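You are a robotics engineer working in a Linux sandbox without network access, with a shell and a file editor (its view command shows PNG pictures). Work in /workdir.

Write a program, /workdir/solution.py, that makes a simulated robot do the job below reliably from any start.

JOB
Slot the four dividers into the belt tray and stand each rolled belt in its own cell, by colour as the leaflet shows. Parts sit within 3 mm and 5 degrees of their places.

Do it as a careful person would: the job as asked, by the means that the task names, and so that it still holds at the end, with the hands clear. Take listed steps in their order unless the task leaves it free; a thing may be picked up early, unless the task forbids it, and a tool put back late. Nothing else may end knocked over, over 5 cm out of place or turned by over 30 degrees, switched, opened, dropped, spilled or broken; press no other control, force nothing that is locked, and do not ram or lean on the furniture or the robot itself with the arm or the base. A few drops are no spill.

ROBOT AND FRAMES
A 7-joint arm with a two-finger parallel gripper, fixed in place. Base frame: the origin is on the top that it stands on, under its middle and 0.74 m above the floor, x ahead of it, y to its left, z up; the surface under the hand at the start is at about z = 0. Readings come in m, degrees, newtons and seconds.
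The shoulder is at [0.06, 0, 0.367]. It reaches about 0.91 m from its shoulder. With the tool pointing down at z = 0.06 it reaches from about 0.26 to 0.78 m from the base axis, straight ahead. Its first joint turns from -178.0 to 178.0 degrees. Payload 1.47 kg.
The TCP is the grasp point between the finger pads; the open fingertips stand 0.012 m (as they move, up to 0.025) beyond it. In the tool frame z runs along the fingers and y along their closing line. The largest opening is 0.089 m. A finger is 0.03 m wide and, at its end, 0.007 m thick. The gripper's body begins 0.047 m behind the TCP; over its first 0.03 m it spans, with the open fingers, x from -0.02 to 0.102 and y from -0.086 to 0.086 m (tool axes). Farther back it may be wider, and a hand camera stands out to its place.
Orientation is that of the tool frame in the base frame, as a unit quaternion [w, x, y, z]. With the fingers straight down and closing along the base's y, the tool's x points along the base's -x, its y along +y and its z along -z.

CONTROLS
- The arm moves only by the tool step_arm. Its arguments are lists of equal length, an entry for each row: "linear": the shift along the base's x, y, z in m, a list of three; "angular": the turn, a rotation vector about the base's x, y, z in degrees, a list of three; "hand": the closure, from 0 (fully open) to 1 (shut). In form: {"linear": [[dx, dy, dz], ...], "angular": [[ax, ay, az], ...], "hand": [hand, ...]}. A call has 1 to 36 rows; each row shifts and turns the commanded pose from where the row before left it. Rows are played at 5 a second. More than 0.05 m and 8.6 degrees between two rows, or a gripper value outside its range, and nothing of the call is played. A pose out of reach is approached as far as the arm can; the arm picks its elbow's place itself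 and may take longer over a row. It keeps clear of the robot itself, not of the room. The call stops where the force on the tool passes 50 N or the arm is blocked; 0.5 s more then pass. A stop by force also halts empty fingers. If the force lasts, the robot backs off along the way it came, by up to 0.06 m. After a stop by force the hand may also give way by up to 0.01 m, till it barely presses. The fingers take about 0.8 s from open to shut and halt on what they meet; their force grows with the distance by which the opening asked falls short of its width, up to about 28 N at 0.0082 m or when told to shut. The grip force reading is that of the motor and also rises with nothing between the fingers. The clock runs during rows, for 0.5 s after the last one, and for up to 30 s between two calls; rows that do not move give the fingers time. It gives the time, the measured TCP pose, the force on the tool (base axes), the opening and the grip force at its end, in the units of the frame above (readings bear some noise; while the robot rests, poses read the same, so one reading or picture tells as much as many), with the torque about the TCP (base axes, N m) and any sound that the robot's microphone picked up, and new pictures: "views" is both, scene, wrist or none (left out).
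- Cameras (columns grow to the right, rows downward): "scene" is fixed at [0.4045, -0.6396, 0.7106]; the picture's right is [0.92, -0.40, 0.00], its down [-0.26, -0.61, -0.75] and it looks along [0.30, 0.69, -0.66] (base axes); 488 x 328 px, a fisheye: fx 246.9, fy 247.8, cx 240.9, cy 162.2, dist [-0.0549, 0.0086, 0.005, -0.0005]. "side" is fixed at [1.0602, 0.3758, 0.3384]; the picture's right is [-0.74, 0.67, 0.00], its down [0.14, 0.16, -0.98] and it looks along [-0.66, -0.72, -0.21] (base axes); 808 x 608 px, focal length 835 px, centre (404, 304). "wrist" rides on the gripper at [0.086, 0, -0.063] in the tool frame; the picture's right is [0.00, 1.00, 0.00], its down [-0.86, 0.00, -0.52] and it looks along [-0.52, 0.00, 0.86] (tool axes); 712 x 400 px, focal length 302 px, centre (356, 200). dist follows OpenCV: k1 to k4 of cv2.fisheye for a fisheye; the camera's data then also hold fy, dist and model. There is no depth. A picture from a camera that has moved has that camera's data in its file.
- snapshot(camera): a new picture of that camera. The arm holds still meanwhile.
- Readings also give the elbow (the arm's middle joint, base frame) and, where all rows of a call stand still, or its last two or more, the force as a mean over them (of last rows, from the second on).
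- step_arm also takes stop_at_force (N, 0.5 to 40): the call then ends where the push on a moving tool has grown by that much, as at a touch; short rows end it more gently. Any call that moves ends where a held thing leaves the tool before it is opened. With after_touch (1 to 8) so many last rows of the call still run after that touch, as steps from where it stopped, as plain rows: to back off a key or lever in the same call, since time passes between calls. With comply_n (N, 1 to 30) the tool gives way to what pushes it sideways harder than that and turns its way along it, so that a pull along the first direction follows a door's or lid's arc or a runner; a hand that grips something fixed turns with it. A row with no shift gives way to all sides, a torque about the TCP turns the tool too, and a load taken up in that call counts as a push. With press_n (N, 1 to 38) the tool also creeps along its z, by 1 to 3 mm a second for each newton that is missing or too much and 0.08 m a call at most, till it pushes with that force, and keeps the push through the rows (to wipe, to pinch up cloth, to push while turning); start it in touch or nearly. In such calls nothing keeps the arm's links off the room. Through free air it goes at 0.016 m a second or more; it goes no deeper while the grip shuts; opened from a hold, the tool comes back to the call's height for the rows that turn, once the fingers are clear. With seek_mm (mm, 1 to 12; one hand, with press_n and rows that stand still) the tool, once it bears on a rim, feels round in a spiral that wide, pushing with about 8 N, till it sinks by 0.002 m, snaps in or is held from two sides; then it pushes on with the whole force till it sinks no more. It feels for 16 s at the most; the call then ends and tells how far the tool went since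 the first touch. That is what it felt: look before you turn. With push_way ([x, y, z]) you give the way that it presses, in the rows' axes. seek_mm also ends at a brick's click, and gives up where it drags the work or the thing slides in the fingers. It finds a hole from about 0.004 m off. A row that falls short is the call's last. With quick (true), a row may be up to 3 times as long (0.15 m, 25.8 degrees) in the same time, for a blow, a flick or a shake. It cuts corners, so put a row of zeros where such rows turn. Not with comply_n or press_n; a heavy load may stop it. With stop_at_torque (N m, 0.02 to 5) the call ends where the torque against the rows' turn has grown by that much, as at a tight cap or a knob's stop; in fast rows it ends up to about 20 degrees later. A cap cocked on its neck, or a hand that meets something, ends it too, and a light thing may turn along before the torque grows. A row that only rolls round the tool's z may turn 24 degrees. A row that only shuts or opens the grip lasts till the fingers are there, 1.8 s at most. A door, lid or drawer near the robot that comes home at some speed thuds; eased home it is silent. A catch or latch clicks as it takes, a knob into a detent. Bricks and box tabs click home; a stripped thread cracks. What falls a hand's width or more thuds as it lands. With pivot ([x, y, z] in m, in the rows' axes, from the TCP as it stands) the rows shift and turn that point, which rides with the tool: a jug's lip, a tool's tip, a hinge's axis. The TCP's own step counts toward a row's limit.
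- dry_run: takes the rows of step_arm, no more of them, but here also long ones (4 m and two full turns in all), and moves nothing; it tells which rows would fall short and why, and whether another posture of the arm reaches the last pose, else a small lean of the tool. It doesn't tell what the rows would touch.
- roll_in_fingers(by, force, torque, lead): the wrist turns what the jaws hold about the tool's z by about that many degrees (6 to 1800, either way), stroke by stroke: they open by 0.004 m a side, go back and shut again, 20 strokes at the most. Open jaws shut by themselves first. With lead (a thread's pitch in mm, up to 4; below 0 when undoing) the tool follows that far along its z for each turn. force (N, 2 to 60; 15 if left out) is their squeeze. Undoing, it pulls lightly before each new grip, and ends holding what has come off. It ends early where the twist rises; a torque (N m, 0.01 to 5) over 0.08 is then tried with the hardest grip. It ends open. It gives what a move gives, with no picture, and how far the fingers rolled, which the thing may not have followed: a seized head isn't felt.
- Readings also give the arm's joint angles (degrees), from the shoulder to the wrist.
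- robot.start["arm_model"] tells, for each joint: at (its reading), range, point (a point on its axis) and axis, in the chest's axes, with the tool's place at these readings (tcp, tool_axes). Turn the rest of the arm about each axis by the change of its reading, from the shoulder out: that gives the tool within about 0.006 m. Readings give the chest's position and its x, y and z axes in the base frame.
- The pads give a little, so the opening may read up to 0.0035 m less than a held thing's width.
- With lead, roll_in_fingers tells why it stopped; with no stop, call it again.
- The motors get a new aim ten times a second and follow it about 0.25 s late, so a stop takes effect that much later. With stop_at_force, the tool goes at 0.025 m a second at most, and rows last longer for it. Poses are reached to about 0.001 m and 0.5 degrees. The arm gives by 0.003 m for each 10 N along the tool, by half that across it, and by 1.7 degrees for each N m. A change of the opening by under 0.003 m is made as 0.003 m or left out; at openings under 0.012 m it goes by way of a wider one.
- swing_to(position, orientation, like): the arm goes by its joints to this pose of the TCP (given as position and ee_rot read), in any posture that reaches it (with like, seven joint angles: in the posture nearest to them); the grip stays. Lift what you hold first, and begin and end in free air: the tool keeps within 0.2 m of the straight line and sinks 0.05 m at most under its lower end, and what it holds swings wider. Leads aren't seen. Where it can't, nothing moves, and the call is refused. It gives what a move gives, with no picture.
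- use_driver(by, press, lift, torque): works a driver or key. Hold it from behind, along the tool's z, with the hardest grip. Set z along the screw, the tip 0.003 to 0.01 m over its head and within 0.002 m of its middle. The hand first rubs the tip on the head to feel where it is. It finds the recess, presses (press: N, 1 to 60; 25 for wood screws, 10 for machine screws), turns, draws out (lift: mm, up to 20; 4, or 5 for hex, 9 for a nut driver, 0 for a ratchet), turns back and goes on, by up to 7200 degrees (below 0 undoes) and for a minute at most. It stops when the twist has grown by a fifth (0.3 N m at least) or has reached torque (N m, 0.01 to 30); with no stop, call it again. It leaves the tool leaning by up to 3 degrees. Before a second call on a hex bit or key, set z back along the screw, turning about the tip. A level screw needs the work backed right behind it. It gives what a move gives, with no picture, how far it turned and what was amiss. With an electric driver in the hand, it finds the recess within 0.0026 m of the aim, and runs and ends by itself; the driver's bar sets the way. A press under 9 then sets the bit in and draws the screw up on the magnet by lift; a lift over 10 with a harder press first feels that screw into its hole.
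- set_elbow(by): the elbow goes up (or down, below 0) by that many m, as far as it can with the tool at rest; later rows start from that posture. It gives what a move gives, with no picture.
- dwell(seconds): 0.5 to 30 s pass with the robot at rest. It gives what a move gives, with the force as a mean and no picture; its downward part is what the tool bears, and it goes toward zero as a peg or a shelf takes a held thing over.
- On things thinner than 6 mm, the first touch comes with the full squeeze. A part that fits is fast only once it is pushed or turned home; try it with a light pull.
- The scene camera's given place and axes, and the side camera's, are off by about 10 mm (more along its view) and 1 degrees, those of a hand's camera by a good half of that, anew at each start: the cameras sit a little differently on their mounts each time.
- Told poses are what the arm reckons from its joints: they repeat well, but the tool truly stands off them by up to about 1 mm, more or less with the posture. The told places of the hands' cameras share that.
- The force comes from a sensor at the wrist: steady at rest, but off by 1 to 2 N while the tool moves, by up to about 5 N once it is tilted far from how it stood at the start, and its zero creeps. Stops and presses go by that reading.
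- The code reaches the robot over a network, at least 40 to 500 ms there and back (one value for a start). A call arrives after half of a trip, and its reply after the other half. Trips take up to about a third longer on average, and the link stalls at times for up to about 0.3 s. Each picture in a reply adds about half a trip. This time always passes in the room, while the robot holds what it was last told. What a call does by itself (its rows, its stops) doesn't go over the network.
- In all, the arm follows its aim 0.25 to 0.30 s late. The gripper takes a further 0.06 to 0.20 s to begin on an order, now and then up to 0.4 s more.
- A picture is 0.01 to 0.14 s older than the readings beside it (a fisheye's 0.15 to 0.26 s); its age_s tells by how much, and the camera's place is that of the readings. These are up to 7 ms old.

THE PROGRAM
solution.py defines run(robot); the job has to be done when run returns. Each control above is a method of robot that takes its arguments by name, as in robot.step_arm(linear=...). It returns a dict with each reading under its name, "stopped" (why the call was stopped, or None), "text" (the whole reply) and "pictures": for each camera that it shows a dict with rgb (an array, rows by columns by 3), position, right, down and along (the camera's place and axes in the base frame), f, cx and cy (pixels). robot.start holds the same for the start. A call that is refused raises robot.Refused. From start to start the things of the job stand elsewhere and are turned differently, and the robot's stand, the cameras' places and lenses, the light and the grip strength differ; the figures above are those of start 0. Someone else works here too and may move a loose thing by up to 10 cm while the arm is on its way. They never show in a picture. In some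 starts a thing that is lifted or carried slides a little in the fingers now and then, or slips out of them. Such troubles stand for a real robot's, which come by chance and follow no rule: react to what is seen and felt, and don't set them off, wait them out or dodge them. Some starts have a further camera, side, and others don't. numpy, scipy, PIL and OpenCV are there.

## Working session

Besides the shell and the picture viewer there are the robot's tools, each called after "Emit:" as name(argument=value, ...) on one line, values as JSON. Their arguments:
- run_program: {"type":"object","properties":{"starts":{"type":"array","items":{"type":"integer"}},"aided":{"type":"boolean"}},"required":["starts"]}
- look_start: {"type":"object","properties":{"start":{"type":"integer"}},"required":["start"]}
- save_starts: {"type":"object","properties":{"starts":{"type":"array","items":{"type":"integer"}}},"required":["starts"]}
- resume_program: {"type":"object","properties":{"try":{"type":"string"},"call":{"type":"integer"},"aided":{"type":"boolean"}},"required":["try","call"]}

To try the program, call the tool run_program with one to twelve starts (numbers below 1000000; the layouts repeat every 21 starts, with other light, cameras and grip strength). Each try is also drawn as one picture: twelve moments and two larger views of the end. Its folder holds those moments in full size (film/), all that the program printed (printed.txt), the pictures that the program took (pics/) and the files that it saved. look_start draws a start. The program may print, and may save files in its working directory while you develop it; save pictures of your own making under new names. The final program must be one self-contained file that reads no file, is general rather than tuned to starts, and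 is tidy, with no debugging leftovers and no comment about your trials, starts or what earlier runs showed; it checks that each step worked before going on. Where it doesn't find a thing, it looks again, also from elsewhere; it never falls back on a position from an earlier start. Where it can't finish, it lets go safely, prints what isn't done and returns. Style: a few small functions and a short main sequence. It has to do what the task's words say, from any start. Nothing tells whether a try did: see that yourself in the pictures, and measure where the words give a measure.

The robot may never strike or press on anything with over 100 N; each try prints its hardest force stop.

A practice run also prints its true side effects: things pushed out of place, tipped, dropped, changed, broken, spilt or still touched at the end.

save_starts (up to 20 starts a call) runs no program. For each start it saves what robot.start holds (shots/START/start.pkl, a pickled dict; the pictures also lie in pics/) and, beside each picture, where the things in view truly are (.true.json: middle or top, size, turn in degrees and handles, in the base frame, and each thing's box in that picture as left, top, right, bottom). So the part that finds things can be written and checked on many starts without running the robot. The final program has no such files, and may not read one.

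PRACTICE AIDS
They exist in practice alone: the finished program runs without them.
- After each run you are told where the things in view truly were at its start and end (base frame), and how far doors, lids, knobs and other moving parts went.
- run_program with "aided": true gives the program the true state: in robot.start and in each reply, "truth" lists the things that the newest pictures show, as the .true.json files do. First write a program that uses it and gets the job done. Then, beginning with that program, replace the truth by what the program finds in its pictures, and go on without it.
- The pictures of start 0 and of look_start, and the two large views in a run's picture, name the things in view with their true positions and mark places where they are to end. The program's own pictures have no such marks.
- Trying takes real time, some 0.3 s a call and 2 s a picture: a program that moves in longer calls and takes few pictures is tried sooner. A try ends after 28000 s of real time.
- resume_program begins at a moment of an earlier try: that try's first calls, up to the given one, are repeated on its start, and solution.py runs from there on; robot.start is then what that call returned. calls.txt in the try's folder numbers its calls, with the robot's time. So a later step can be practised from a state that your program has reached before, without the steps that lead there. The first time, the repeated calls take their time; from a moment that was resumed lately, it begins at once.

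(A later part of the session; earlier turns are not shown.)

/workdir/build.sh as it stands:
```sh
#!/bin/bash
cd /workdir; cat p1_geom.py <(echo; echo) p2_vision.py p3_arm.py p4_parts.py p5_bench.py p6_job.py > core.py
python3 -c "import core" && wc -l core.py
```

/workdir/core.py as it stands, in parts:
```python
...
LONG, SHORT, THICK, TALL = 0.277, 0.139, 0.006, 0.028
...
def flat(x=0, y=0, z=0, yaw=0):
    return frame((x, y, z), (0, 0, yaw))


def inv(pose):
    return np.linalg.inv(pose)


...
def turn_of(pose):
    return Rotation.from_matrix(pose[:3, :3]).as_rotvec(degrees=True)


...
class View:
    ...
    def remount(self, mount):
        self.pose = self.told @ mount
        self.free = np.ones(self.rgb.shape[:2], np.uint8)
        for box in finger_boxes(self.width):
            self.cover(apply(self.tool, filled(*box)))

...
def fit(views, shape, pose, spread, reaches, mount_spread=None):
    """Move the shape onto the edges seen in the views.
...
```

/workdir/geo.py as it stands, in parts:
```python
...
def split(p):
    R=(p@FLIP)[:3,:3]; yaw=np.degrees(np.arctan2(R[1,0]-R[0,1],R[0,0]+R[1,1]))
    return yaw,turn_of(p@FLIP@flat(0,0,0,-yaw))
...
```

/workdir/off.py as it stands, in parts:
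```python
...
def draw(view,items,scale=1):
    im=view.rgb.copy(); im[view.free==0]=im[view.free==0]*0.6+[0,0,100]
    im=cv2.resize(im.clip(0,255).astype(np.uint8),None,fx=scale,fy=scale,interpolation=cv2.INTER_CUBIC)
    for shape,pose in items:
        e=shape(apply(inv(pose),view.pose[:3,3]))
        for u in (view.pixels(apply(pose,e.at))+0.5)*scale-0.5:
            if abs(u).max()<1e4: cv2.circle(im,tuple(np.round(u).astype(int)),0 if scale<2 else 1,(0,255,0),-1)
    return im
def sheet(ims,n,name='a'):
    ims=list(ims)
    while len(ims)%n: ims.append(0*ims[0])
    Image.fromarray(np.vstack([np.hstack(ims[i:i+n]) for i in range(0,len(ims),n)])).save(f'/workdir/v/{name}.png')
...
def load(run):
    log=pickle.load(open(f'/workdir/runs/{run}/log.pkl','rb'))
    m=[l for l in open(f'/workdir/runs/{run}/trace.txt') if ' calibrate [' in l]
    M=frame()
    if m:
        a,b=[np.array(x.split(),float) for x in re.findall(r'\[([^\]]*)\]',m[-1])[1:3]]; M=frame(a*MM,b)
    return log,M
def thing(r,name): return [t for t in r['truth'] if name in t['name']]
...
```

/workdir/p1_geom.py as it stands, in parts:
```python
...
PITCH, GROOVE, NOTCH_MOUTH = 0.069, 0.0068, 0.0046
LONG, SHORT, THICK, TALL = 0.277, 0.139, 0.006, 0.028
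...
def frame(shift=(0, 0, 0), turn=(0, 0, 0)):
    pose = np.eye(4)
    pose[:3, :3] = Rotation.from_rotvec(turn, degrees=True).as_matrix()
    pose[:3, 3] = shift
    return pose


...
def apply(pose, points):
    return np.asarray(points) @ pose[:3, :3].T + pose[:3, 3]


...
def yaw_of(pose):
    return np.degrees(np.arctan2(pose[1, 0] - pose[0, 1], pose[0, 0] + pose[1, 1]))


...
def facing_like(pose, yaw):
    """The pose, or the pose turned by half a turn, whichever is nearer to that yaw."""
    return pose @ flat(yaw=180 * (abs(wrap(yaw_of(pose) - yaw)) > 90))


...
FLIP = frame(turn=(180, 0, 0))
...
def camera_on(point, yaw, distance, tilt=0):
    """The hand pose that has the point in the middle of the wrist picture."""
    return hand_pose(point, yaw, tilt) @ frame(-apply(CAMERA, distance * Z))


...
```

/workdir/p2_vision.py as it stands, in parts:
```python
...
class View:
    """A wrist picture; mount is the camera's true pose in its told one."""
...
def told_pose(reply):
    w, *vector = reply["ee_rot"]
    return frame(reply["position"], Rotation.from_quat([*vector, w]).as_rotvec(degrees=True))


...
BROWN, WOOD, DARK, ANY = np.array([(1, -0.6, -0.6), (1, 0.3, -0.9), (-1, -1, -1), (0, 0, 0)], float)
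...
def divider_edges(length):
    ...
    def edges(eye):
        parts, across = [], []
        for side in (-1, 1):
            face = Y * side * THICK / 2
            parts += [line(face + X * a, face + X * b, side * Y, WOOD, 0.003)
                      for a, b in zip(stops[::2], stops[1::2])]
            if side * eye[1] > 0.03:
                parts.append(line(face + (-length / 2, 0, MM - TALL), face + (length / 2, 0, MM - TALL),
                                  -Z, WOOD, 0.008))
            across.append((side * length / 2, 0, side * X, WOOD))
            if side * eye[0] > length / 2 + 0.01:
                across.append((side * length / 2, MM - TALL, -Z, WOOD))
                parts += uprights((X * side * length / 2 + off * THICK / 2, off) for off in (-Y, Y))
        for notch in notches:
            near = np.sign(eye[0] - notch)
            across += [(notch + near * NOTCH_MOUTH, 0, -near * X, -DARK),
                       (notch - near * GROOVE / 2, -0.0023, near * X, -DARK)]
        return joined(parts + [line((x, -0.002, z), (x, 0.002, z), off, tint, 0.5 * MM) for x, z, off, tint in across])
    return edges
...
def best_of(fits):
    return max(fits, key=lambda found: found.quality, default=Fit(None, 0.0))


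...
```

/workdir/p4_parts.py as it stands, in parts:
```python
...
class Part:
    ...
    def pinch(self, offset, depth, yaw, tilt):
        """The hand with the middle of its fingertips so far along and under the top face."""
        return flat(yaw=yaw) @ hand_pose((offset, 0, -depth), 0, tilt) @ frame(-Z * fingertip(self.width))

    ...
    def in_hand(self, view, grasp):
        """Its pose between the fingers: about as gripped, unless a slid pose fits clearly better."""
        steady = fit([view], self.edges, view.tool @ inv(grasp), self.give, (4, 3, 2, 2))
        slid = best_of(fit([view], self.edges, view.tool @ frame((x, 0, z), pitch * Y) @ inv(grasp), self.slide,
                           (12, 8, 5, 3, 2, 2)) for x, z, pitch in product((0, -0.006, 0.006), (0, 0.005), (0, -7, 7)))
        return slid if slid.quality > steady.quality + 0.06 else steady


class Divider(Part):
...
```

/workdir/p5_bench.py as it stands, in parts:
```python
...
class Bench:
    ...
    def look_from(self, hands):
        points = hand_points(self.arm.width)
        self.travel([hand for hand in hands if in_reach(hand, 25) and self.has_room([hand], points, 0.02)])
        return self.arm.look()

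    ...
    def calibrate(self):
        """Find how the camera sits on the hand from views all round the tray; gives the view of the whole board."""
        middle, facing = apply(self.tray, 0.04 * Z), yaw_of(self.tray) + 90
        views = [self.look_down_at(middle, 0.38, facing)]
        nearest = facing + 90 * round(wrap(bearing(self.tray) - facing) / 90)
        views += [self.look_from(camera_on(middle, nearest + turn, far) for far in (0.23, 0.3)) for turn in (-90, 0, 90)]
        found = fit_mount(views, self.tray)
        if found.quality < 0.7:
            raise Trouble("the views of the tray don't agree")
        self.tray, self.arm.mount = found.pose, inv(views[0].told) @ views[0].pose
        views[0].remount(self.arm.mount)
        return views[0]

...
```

```bash
cd /workdir && grep -h "in_hand" runs/011_start[235]/trace.txt | cut -c1-90 | awk '{print}' | head -40 | grep -v "q0.0" | awk 'NR<=4|| (NR>=12&&NR<=15) || (NR>=23&&NR<=26)'; cat > t7.py <<'E'
from off import *
ims=[]
for run,i,L,g in (('011_start2',97,SHORT,(0.024,0.017-0.015*0.2588,0,15)),('011_start3',38,LONG,(0,0.017-0.015*0.2588,0,15))):
    log,M=load(run)
    d=Divider('l',L,0,0); v=View(log[i][2],M); G=d.pinch(*g); tp=v.tool@inv(G)
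    st=fit([v],d.edges,tp,d.give,(4,3,2,2)); f=d.in_hand(v,G); print(st.quality,f.quality,(inv(tp)@st.pose)[:3,3]*1000)
    ims.append(draw(v,[],3)[:,900:1200]); ims.append(draw(v,[(d.edges,st.pose)],3)[:,900:1200]); ims.append(draw(v,[(d.edges,f.pose)],3)[:,900:1200])
sheet(ims,6)
E
python3 t7.py
```

```text
 36    73s   in_hand d [ 0.23 -0.02 -2.3 ] [-0.    0.84 -0.1 ] q0.79
 57   107s   in_hand d [ 0.6  -0.01 -2.33] [-0.    0.83 -0.03] q0.75
 97   170s   in_hand d [-3.9   0.04  4.37] [ 0.   -6.52 -0.02] q0.80
126   222s   in_hand d [-0.13 -0.04 -0.  ] [-0.    0.03 -0.03] q0.75
312   529s   in_hand d [0.94 0.59 0.13] [ 0.27 -0.16 -1.54] q0.69
335   571s   in_hand d [-0.89  1.54 -1.1 ] [-0.38 -0.48  2.91] q0.74
359   610s   in_hand d [-0.4   1.24 -0.51] [0.11 0.02 4.55] q0.75
391   671s   in_hand d [0.4  0.82 0.18] [-0.05  0.63  4.4 ] q0.72
151   245s   in_hand d [ 0.12  0.03 -0.  ] [-0.    0.02  0.  ] q0.76
184   291s   in_hand d [ 0.56  0.88 -0.08] [ 0.06 -0.05 -0.02] q0.77
209   332s   in_hand d [ 0.25  1.16 -0.61] [-1.45 -0.68  0.29] q0.73
232   365s   in_hand d [ 0.66  0.82 -0.22] [-0.15 -0.2   0.38] q0.74
0.6734670536402196 0.7974870369769971 [ 0.19 -0.08 -0.01]
0.5658655985546696 0.6476972056014446 [-0.2   0.16 -0.08]
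```

View /workdir/v/a.png

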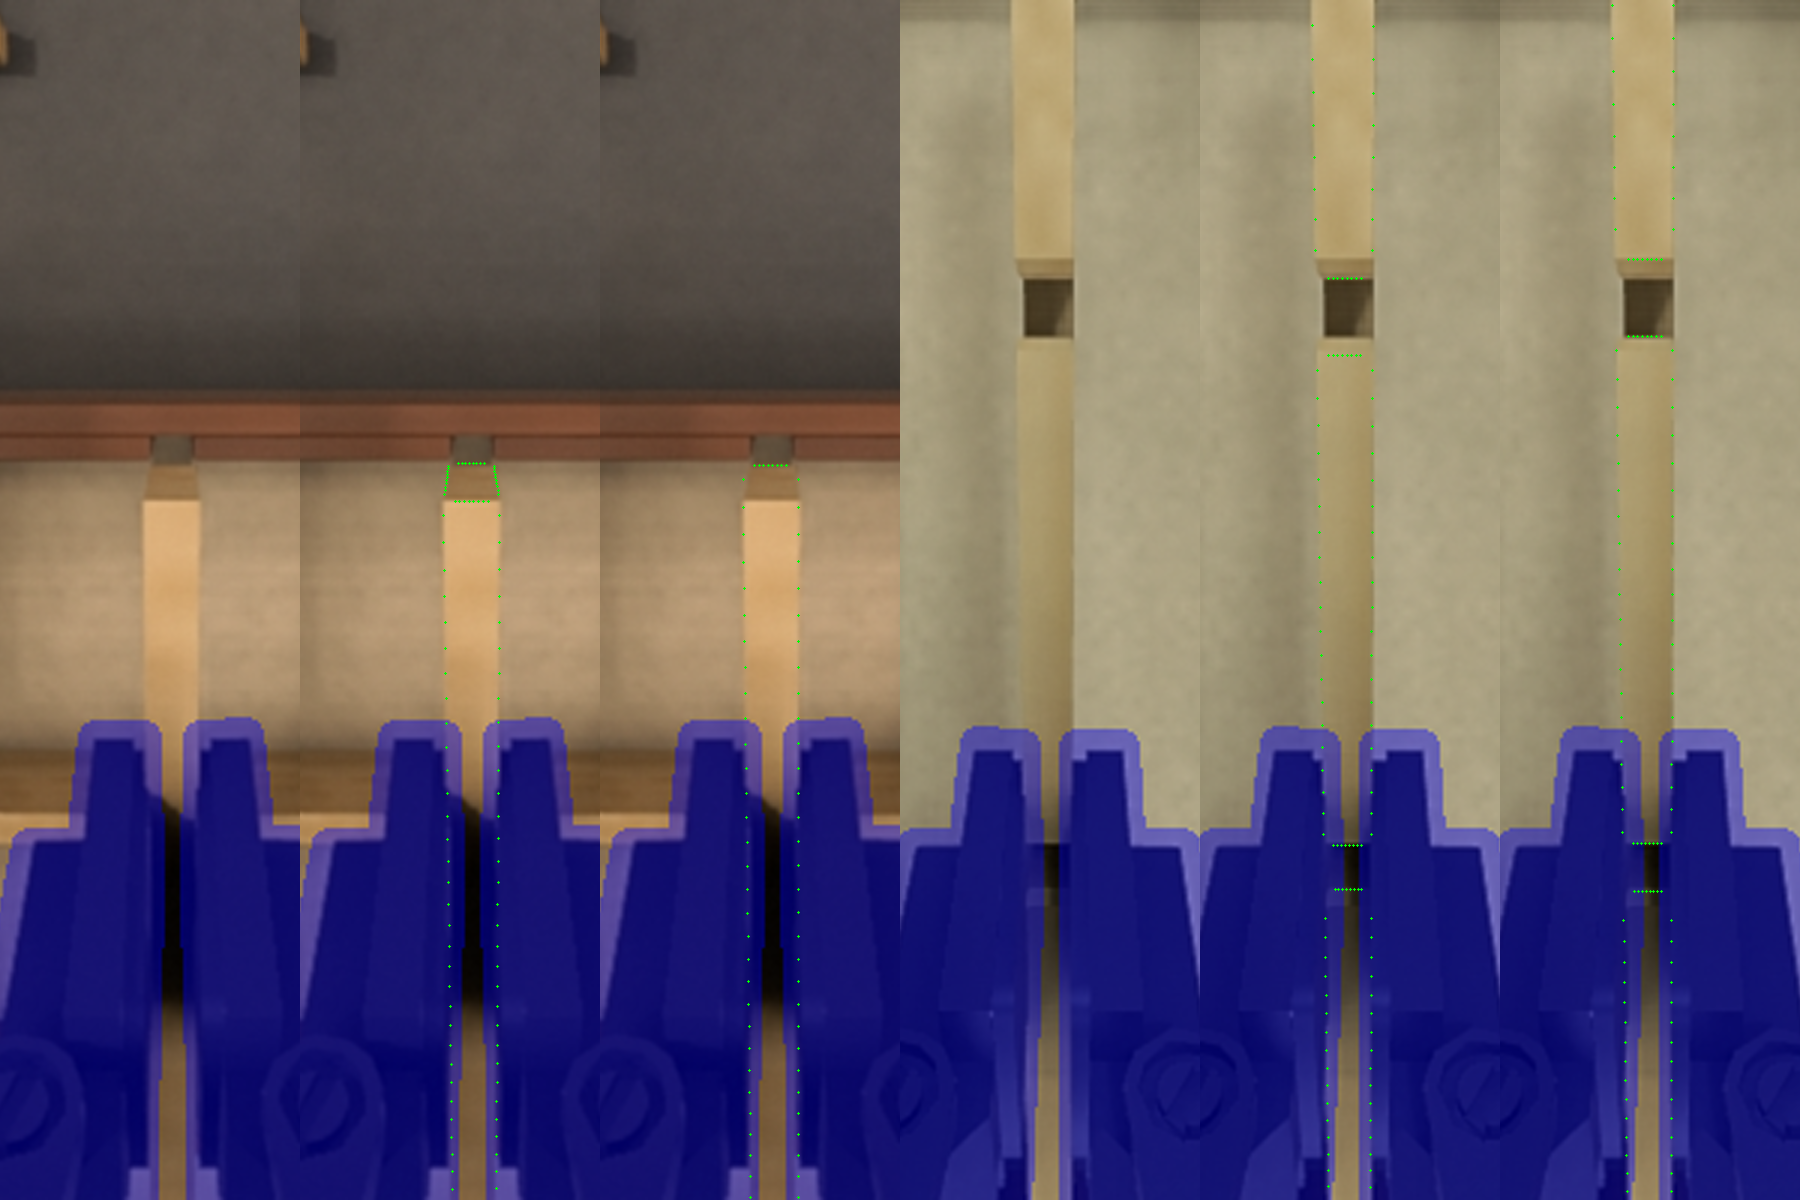

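```bash
cd /workdir && cat > t14.py <<'E'
from off import *
import core
for run in ('011_start3','011_start2','011_start5'):
    log,M=load(run)
    idx=[i for i,(n,k,r) in enumerate(log[:45]) if r.get('pictures') and i]
    V=[View(log[i][2],M) for i in idx]
    tr=[t for i in idx for t in thing(log[i][2],'tray')][0]; T=flat(*tr['centre'][:2],0,tr['yaw'])
    q=[fit([v],tray_edges,T,(3,3,1,0,0,1),(8,5,3,2)) for v in V]
    print(run,tr['centre'],[(i,round(v.pose[2,3],2),round(f.quality,2)) for i,v,f in zip(idx,V,q)])
    for sel,name in ((V[1:5],'cal'),([v for v,f in zip(V,q) if f.quality>0.75],'all')):
      for df in (0,):
       for sp in ((3,3,0,0,0,1),(3,3,3,.3,.3,1)):
        for v in sel: v.remount(M)
        f=fit(sel,tray_edges,T,sp,(9,5,3,2,2),(10,10,10,2,2,2)); m=inv(sel[0].told)@sel[0].pose
        print('  ',name,len(sel),f.pose[:3,3]*1000,turn_of(f.pose@inv(T)),'q%.3f'%f.quality,m[:3,3]*1000,turn_of(m))
    sel=V[1:5]
    for df in (-3,-1.5,1.5,3):
        for v in sel: v.remount(M); v.focal+=df
        f=fit(sel,tray_edges,T,(3,3,0,0,0,1),(9,5,3,2,2),(10,10,10,2,2,2)); m=inv(sel[0].told)@sel[0].pose
        print('     df',df,'q%.3f'%f.quality,m[:3,3]*1000,turn_of(m))
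        for v in sel: v.focal-=df
E
python3 t14.py
```

```text
011_start3 [0.477, 0.117, 0.028] [(2, np.float64(0.5), 0.78), (5, np.float64(0.43), 0.93), (9, np.float64(0.24), 0.91), (13, np.float64(0.24), 0.94), (17, np.float64(0.24), 0.95), (21, np.float64(0.27), 0.99), (26, np.float64(0.24), 0.89), (30, np.float64(0.19), 0.96), (38, np.float64(0.2), 0.9)]
   cal 4 [477.44 116.82   0.  ] [0.   0.   0.18] q0.924 [ 2.48 -4.33 -7.71] [-0.18 -0.07 -0.13]
   cal 4 [477.44 116.78   0.06] [-0.04 -0.09  0.18] q0.927 [ 2.46 -4.21 -7.76] [-0.16 -0.07 -0.13]
   all 9 [477.48 116.73   0.  ] [ 0.    0.   -0.05] q0.893 [ 2.6  -4.39 -7.79] [-0.19 -0.11  0.08]
   all 9 [477.5  116.69  -0.12] [-0.05 -0.09 -0.05] q0.899 [ 2.59 -4.38 -7.64] [-0.19 -0.11  0.09]
     df -3 q0.892 [ 2.2  -4.21 -5.25] [-0.14 -0.01 -0.24]
     df -1.5 q0.914 [ 2.38 -4.27 -6.48] [-0.16 -0.05 -0.18]
     df 1.5 q0.921 [ 2.56 -4.37 -8.94] [-0.19 -0.09 -0.09]
     df 3 q0.903 [  2.64  -4.42 -10.15] [-0.21 -0.11 -0.06]
011_start2 [0.42, -0.255, 0.028] [(2, np.float64(0.5), 0.92), (5, np.float64(0.42), 0.92), (8, np.float64(0.24), 0.91), (12, np.float64(0.24), 0.9), (16, np.float64(0.24), 0.93), (20, np.float64(0.27), 0.0), (24, np.float64(0.23), 0.9), (28, np.float64(0.19), 0.92), (36, np.float64(0.19), 0.91), (42, np.float64(0.2), 0.9)]
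   cal 4 [ 419.31 -255.47    0.  ] [ 0.    0.   -0.22] q0.908 [ 0.15 -3.52 -1.08] [-0.84 -0.25  0.33]
   cal 4 [ 419.33 -255.42    0.71] [ 0.01  0.   -0.24] q0.914 [ 0.09 -2.87 -1.73] [-0.76 -0.25  0.35]
   all 9 [ 419.33 -255.42    0.  ] [0.   0.   0.06] q0.869 [-0.27 -3.41 -1.16] [-0.83 -0.14  0.1 ]
   all 9 [ 419.28 -255.34    0.82] [ 0.02  0.   -0.01] q0.882 [-0.34 -2.85 -1.95] [-0.78 -0.14  0.18]
     df -3 q0.871 [ 0.38 -3.44  1.31] [-0.81 -0.3   0.36]
     df -1.5 q0.896 [ 0.24 -3.48  0.12] [-0.83 -0.27  0.34]
     df 1.5 q0.906 [ 0.05 -3.56 -2.28] [-0.85 -0.23  0.33]
     df 3 q0.890 [-0.04 -3.61 -3.46] [-0.86 -0.21  0.31]
011_start5 [0.255, 0.42, 0.028] [(2, np.float64(0.5), 0.91), (5, np.float64(0.42), 0.94), (8, np.float64(0.24), 0.9), (13, np.float64(0.24), 0.9), (19, np.float64(0.24), 0.92), (23, np.float64(0.27), 0.0), (26, np.float64(0.34), 0.82), (30, np.float64(0.23), 0.78), (34, np.float64(0.19), 0.96), (43, np.float64(0.19), 0.88)]
   cal 4 [255.02 419.56   0.  ] [ 0.   0.  -0.3] q0.900 [ 0.37 -3.07 -3.93] [0.04 0.45 0.23]
   cal 4 [255.06 419.58  -0.99] [-0.09 -0.   -0.28] q0.909 [ 0.47 -4.06 -3.02] [-0.08  0.44  0.2 ]
   all 9 [255.05 419.64   0.  ] [ 0.    0.   -0.11] q0.860 [ 0.45 -3.01 -3.81] [0.05 0.44 0.03]
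   all 9 [255.08 419.65  -0.39] [-0.1   0.07 -0.12] q0.868 [ 0.48 -3.27 -3.44] [0.02 0.43 0.04]
     df -3 q0.881 [ 0.45 -3.   -1.51] [0.07 0.45 0.15]
     df -1.5 q0.897 [ 0.45 -3.04 -2.71] [0.05 0.44 0.2 ]
     df 1.5 q0.888 [ 0.29 -3.11 -5.14] [0.03 0.47 0.23]
     df 3 q0.863 [ 0.12 -3.25 -6.3 ] [-0.01  0.5   0.17]
```

```bash
cd /workdir && python3 - <<'E'
s=open('p2_vision.py').read()
s=s.replace('''        for notch in notches:
            near = np.sign(eye[0] - notch)
            across += [(notch + near * NOTCH_MOUTH, 0, -near * X, -DARK),
                       (notch - near * GROOVE / 2, -0.0023, near * X, -DARK)]
''','''        for notch, side in product(notches, (-1, 1)):
            chamfer_hidden = side * (eye[0] - notch) > eye[2] / 2
            half, z = (NOTCH_MOUTH, 0) if chamfer_hidden else (GROOVE / 2, -0.0023)
            across.append((notch + side * half, z, -side * X, -DARK))
''')
open('p2_vision.py','w').write(s)
s=open('p4_parts.py').read()
s=s.replace('''        steady = fit([view], self.edges, view.tool @ inv(grasp), self.give, (4, 3, 2, 2))
        slid = best_of(fit([view], self.edges, view.tool''','''        edges = self.edges(apply(grasp @ inv(view.tool), view.pose[:3, 3]))
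        steady = fit([view], lambda eye: edges, view.tool @ inv(grasp), self.give, (6, 4, 3, 3))
        slid = best_of(fit([view], lambda eye: edges, view.tool''')
s=s.replace("(12, 8, 5, 3, 2, 2)) for x, z","(12, 8, 5, 3, 3)) for x, z").replace("steady.quality + 0.06","steady.quality + 0.08")
open('p4_parts.py','w').write(s)
s=open('p5_bench.py').read()
s=s.replace('''        views += [self.look_from(camera_on(middle, nearest + turn, far) for far in (0.23, 0.3)) for turn in (-90, 0, 90)]
''','''        for turn, x in ((-90, -0.07), (0, 0), (90, 0.07)):
            spot = apply(self.tray, (x, 0, 0.04))
            views.append(self.look_from(camera_on(spot, nearest + turn, far) for far in (0.21, 0.3)))
''')
open('p5_bench.py','w').write(s)
E
./build.sh; cat > t15.py <<'E'
from off import *
rng=np.random.default_rng(0)
for run in ('010_start1','011_start2','011_start3','011_start5'):
    log,M=load(run); L=[l for l in open(f'runs/{run}/trace.txt')]
    for j,l in enumerate(L):
        if 'picked' not in l: continue
        i0=int(l.split()[0]); name=[x for x in L[:j] if 'PART' in x][-1].split('PART')[1].strip()
        if 'divider' not in name: continue
        ih=max(i for i in range(i0) if log[i][2].get('pictures')); i1=min(i for i in range(i0,len(log)) if log[i][2].get('pictures'))
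        d=Divider('l',LONG if 'long' in name else SHORT,0,0); vh=View(log[ih][2],M); tool=told_pose(log[i0-1][2])
        t=min(thing(log[ih][2],name.split()[-2]),key=lambda t:np.linalg.norm(t['centre']-tool[:3,3])); tp=flat(*t['centre'][:2],t['centre'][2]+0.014,t['yaw']); tp=facing_like(tp,yaw_of(tool@FLIP))
        f=d.near(vh,tp); G=inv(f.pose)@tool; v=View(log[i1][2],M); g=d.in_hand(v,G); e=G@inv(v.tool)@g.pose
        bad=[]
        for k in range(6):
            s=frame((rng.normal()*.003,0,-abs(rng.normal())*.003),Y*rng.normal()*4); h=d.in_hand(v,G@s); x=inv(g.pose)@h.pose; bad.append('%.1f/%.1f/%.1f'%(apply(x,-Z*TALL)[0]*1000,x[2,3]*1000,turn_of(x)[1]))
        print(run[4:],name[:5],'hover',(inv(tp)@f.pose)[:2,3]*1000,'q%.2f'%f.quality,'hand',e[:3,3]*1000,turn_of(e)[1:],'q%.2f'%g.quality,*bad)
E
python3 t15.py
```

```text
1157 core.py
start1 long  hover [-0.89 -0.15] q0.90 hand [-0.01  1.36  0.07] [0.   0.31] q0.85 -0.2/0.5/0.5 -0.2/0.5/0.4 -0.6/0.4/0.9 -0.1/0.5/0.4 -0.2/0.6/0.4 0.2/0.6/-0.1
start1 left  hover [ 0.04 -0.16] q0.94 hand [-0.15 -0.51  0.01] [ 0.   -0.16] q0.95 -0.2/-3.5/-0.5 -0.3/-3.6/-0.5 -0.1/-1.3/-0.2 -0.2/-2.5/-0.4 -0.1/-2.3/-0.4 -0.0/-0.1/0.0
start1 middl hover [0.09 0.04] q0.94 hand [-0.1  -0.23 -0.  ] [ 0.02 -0.05] q0.85 1.5/0.9/3.1 3.9/-3.1/-1.5 -4.9/2.4/9.0 2.9/-3.0/0.1 -5.2/0.7/9.1 1.9/1.6/2.6
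start1 right hover [ 0.12 -0.17] q0.96 hand [-0.15 -0.26  0.01] [-0.   -0.09] q0.95 2.5/0.3/1.7 -0.3/-3.1/-0.4 3.8/-2.2/-0.9 0.1/1.4/0.3 -0.4/-4.9/-0.6 2.5/-1.4/-3.7
start2 long  hover [-0.77 -0.29] q0.75 hand [0.29 0.13 0.13] [-0.   -0.18] q0.66 1.0/2.2/0.5 -0.0/-1.3/-2.1 -0.4/-1.7/-1.2 0.7/2.4/1.3 0.7/2.4/1.3 1.1/2.1/0.1
start2 long  hover [-0.44  0.11] q0.84 hand [ 0.33 -0.09  0.13] [-0.01 -0.06] q0.65 2.3/-4.2/-1.7 0.5/2.2/1.9 -1.1/-1.0/0.5 0.4/2.2/2.0 -0.5/0.4/1.2 0.6/2.1/1.4
start2 left  hover [ 0.55 -0.39] q0.80 hand [-0.07 -0.51  0.01] [ 0.03 -0.21] q0.77 8.0/3.6/4.4 -0.4/-0.0/0.7 -6.3/-1.2/10.1 -6.4/-1.8/10.1 -6.3/-1.1/10.2 8.0/3.6/4.4
start2 left  hover [0.11 0.68] q0.70 hand [ 3.93 -0.2   4.96] [ 8.28 -0.16] q0.89 0.0/-2.3/-0.1 -0.0/-4.4/0.0 0.0/-4.2/-0.0 0.0/-6.1/-0.1 5.4/-9.5/-14.2 -0.0/-0.8/0.0
start2 middl hover [ 1.11 -0.71] q0.80 hand [-0.19 -0.38  0.06] [-0.   -0.07] q0.93 3.6/2.8/0.6 0.8/1.6/-1.2 1.3/2.2/-1.4 1.5/1.6/-0.3 3.7/2.3/1.2 1.3/1.7/-0.7
start2 right hover [-0.61  0.73] q0.81 hand [-0.08 -0.49  0.  ] [ 0.02 -0.19] q0.79 0.3/0.2/-0.3 -0.0/0.7/0.3 -6.2/2.1/10.9 -0.2/-0.9/0.1 -6.6/-0.7/10.5 -7.4/-4.5/10.7
start3 long  hover [-0.23 -0.42] q0.88 hand [-0.21  0.05 -0.11] [ 0.   -0.05] q0.63 0.9/-0.8/-2.7 0.9/-0.7/-2.6 -0.2/-0.5/0.1 -0.1/-0.6/-0.2 0.2/-0.8/-1.1 0.5/-0.7/-1.8
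start3 left  hover [-0.07  0.3 ] q0.86 hand [-0.15 -0.46 -0.02] [-0.02  0.18] q0.85 0.1/0.6/-1.6 0.1/0.6/-1.8 0.1/0.1/-0.9 0.1/0.6/-1.6 2.5/-2.3/-7.7 0.1/1.4/-2.6
start3 middl hover [-0.07 -0.52] q0.88 hand [0.04 0.45 0.  ] [0.03 0.18] q0.78 -0.1/0.7/0.4 -0.2/-0.9/0.1 -0.0/1.4/0.5 -0.6/-4.2/-0.6 -0.1/0.2/0.4 5.4/-1.4/-1.8
start3 right hover [0.04 0.5 ] q0.90 hand [0.04 0.12 0.  ] [0.03 0.03] q0.79 -0.5/-2.9/-0.1 6.5/-6.0/5.8 -6.2/4.1/11.6 -1.8/-4.6/8.9 -8.5/-7.4/11.3 -1.5/-2.7/9.2
start5 long  hover [-0.88 -0.28] q0.81 hand [ 0.5  -0.25  0.94] [-0.07 -0.04] q0.83 -0.4/0.1/0.9 -0.1/0.0/0.2 0.3/-2.3/-2.9 0.1/-2.3/-2.5 2.2/-2.9/-2.4 0.2/-2.0/-2.7
start5 left  hover [ 0.28 -0.24] q0.82 hand [-0.08 -0.06  0.02] [-0.03 -0.01] q0.83 -6.7/-1.6/10.4 7.0/0.9/5.0 0.0/-0.4/-0.2 0.3/1.9/0.1 6.9/-0.3/4.8 -0.0/-0.9/-0.2
start5 middl hover [ 0.52 -0.28] q0.81 hand [-0.24 -1.07 -0.01] [ 0.   -0.16] q0.93 6.4/1.9/-4.7 0.2/-0.6/-3.4 0.3/-0.6/-0.3 1.9/-4.2/-5.8 0.4/-1.0/-4.4 10.9/4.1/-0.1
start5 right hover [ 0.23 -0.18] q0.85 hand [-0.28 -0.45  0.01] [ 0.02 -0.14] q0.90 -0.4/-1.6/0.2 -0.2/-0.7/0.0 -0.1/0.4/0.4 -0.2/-1.4/-0.0 -0.1/0.5/0.3 -0.2/-0.7/0.1
```

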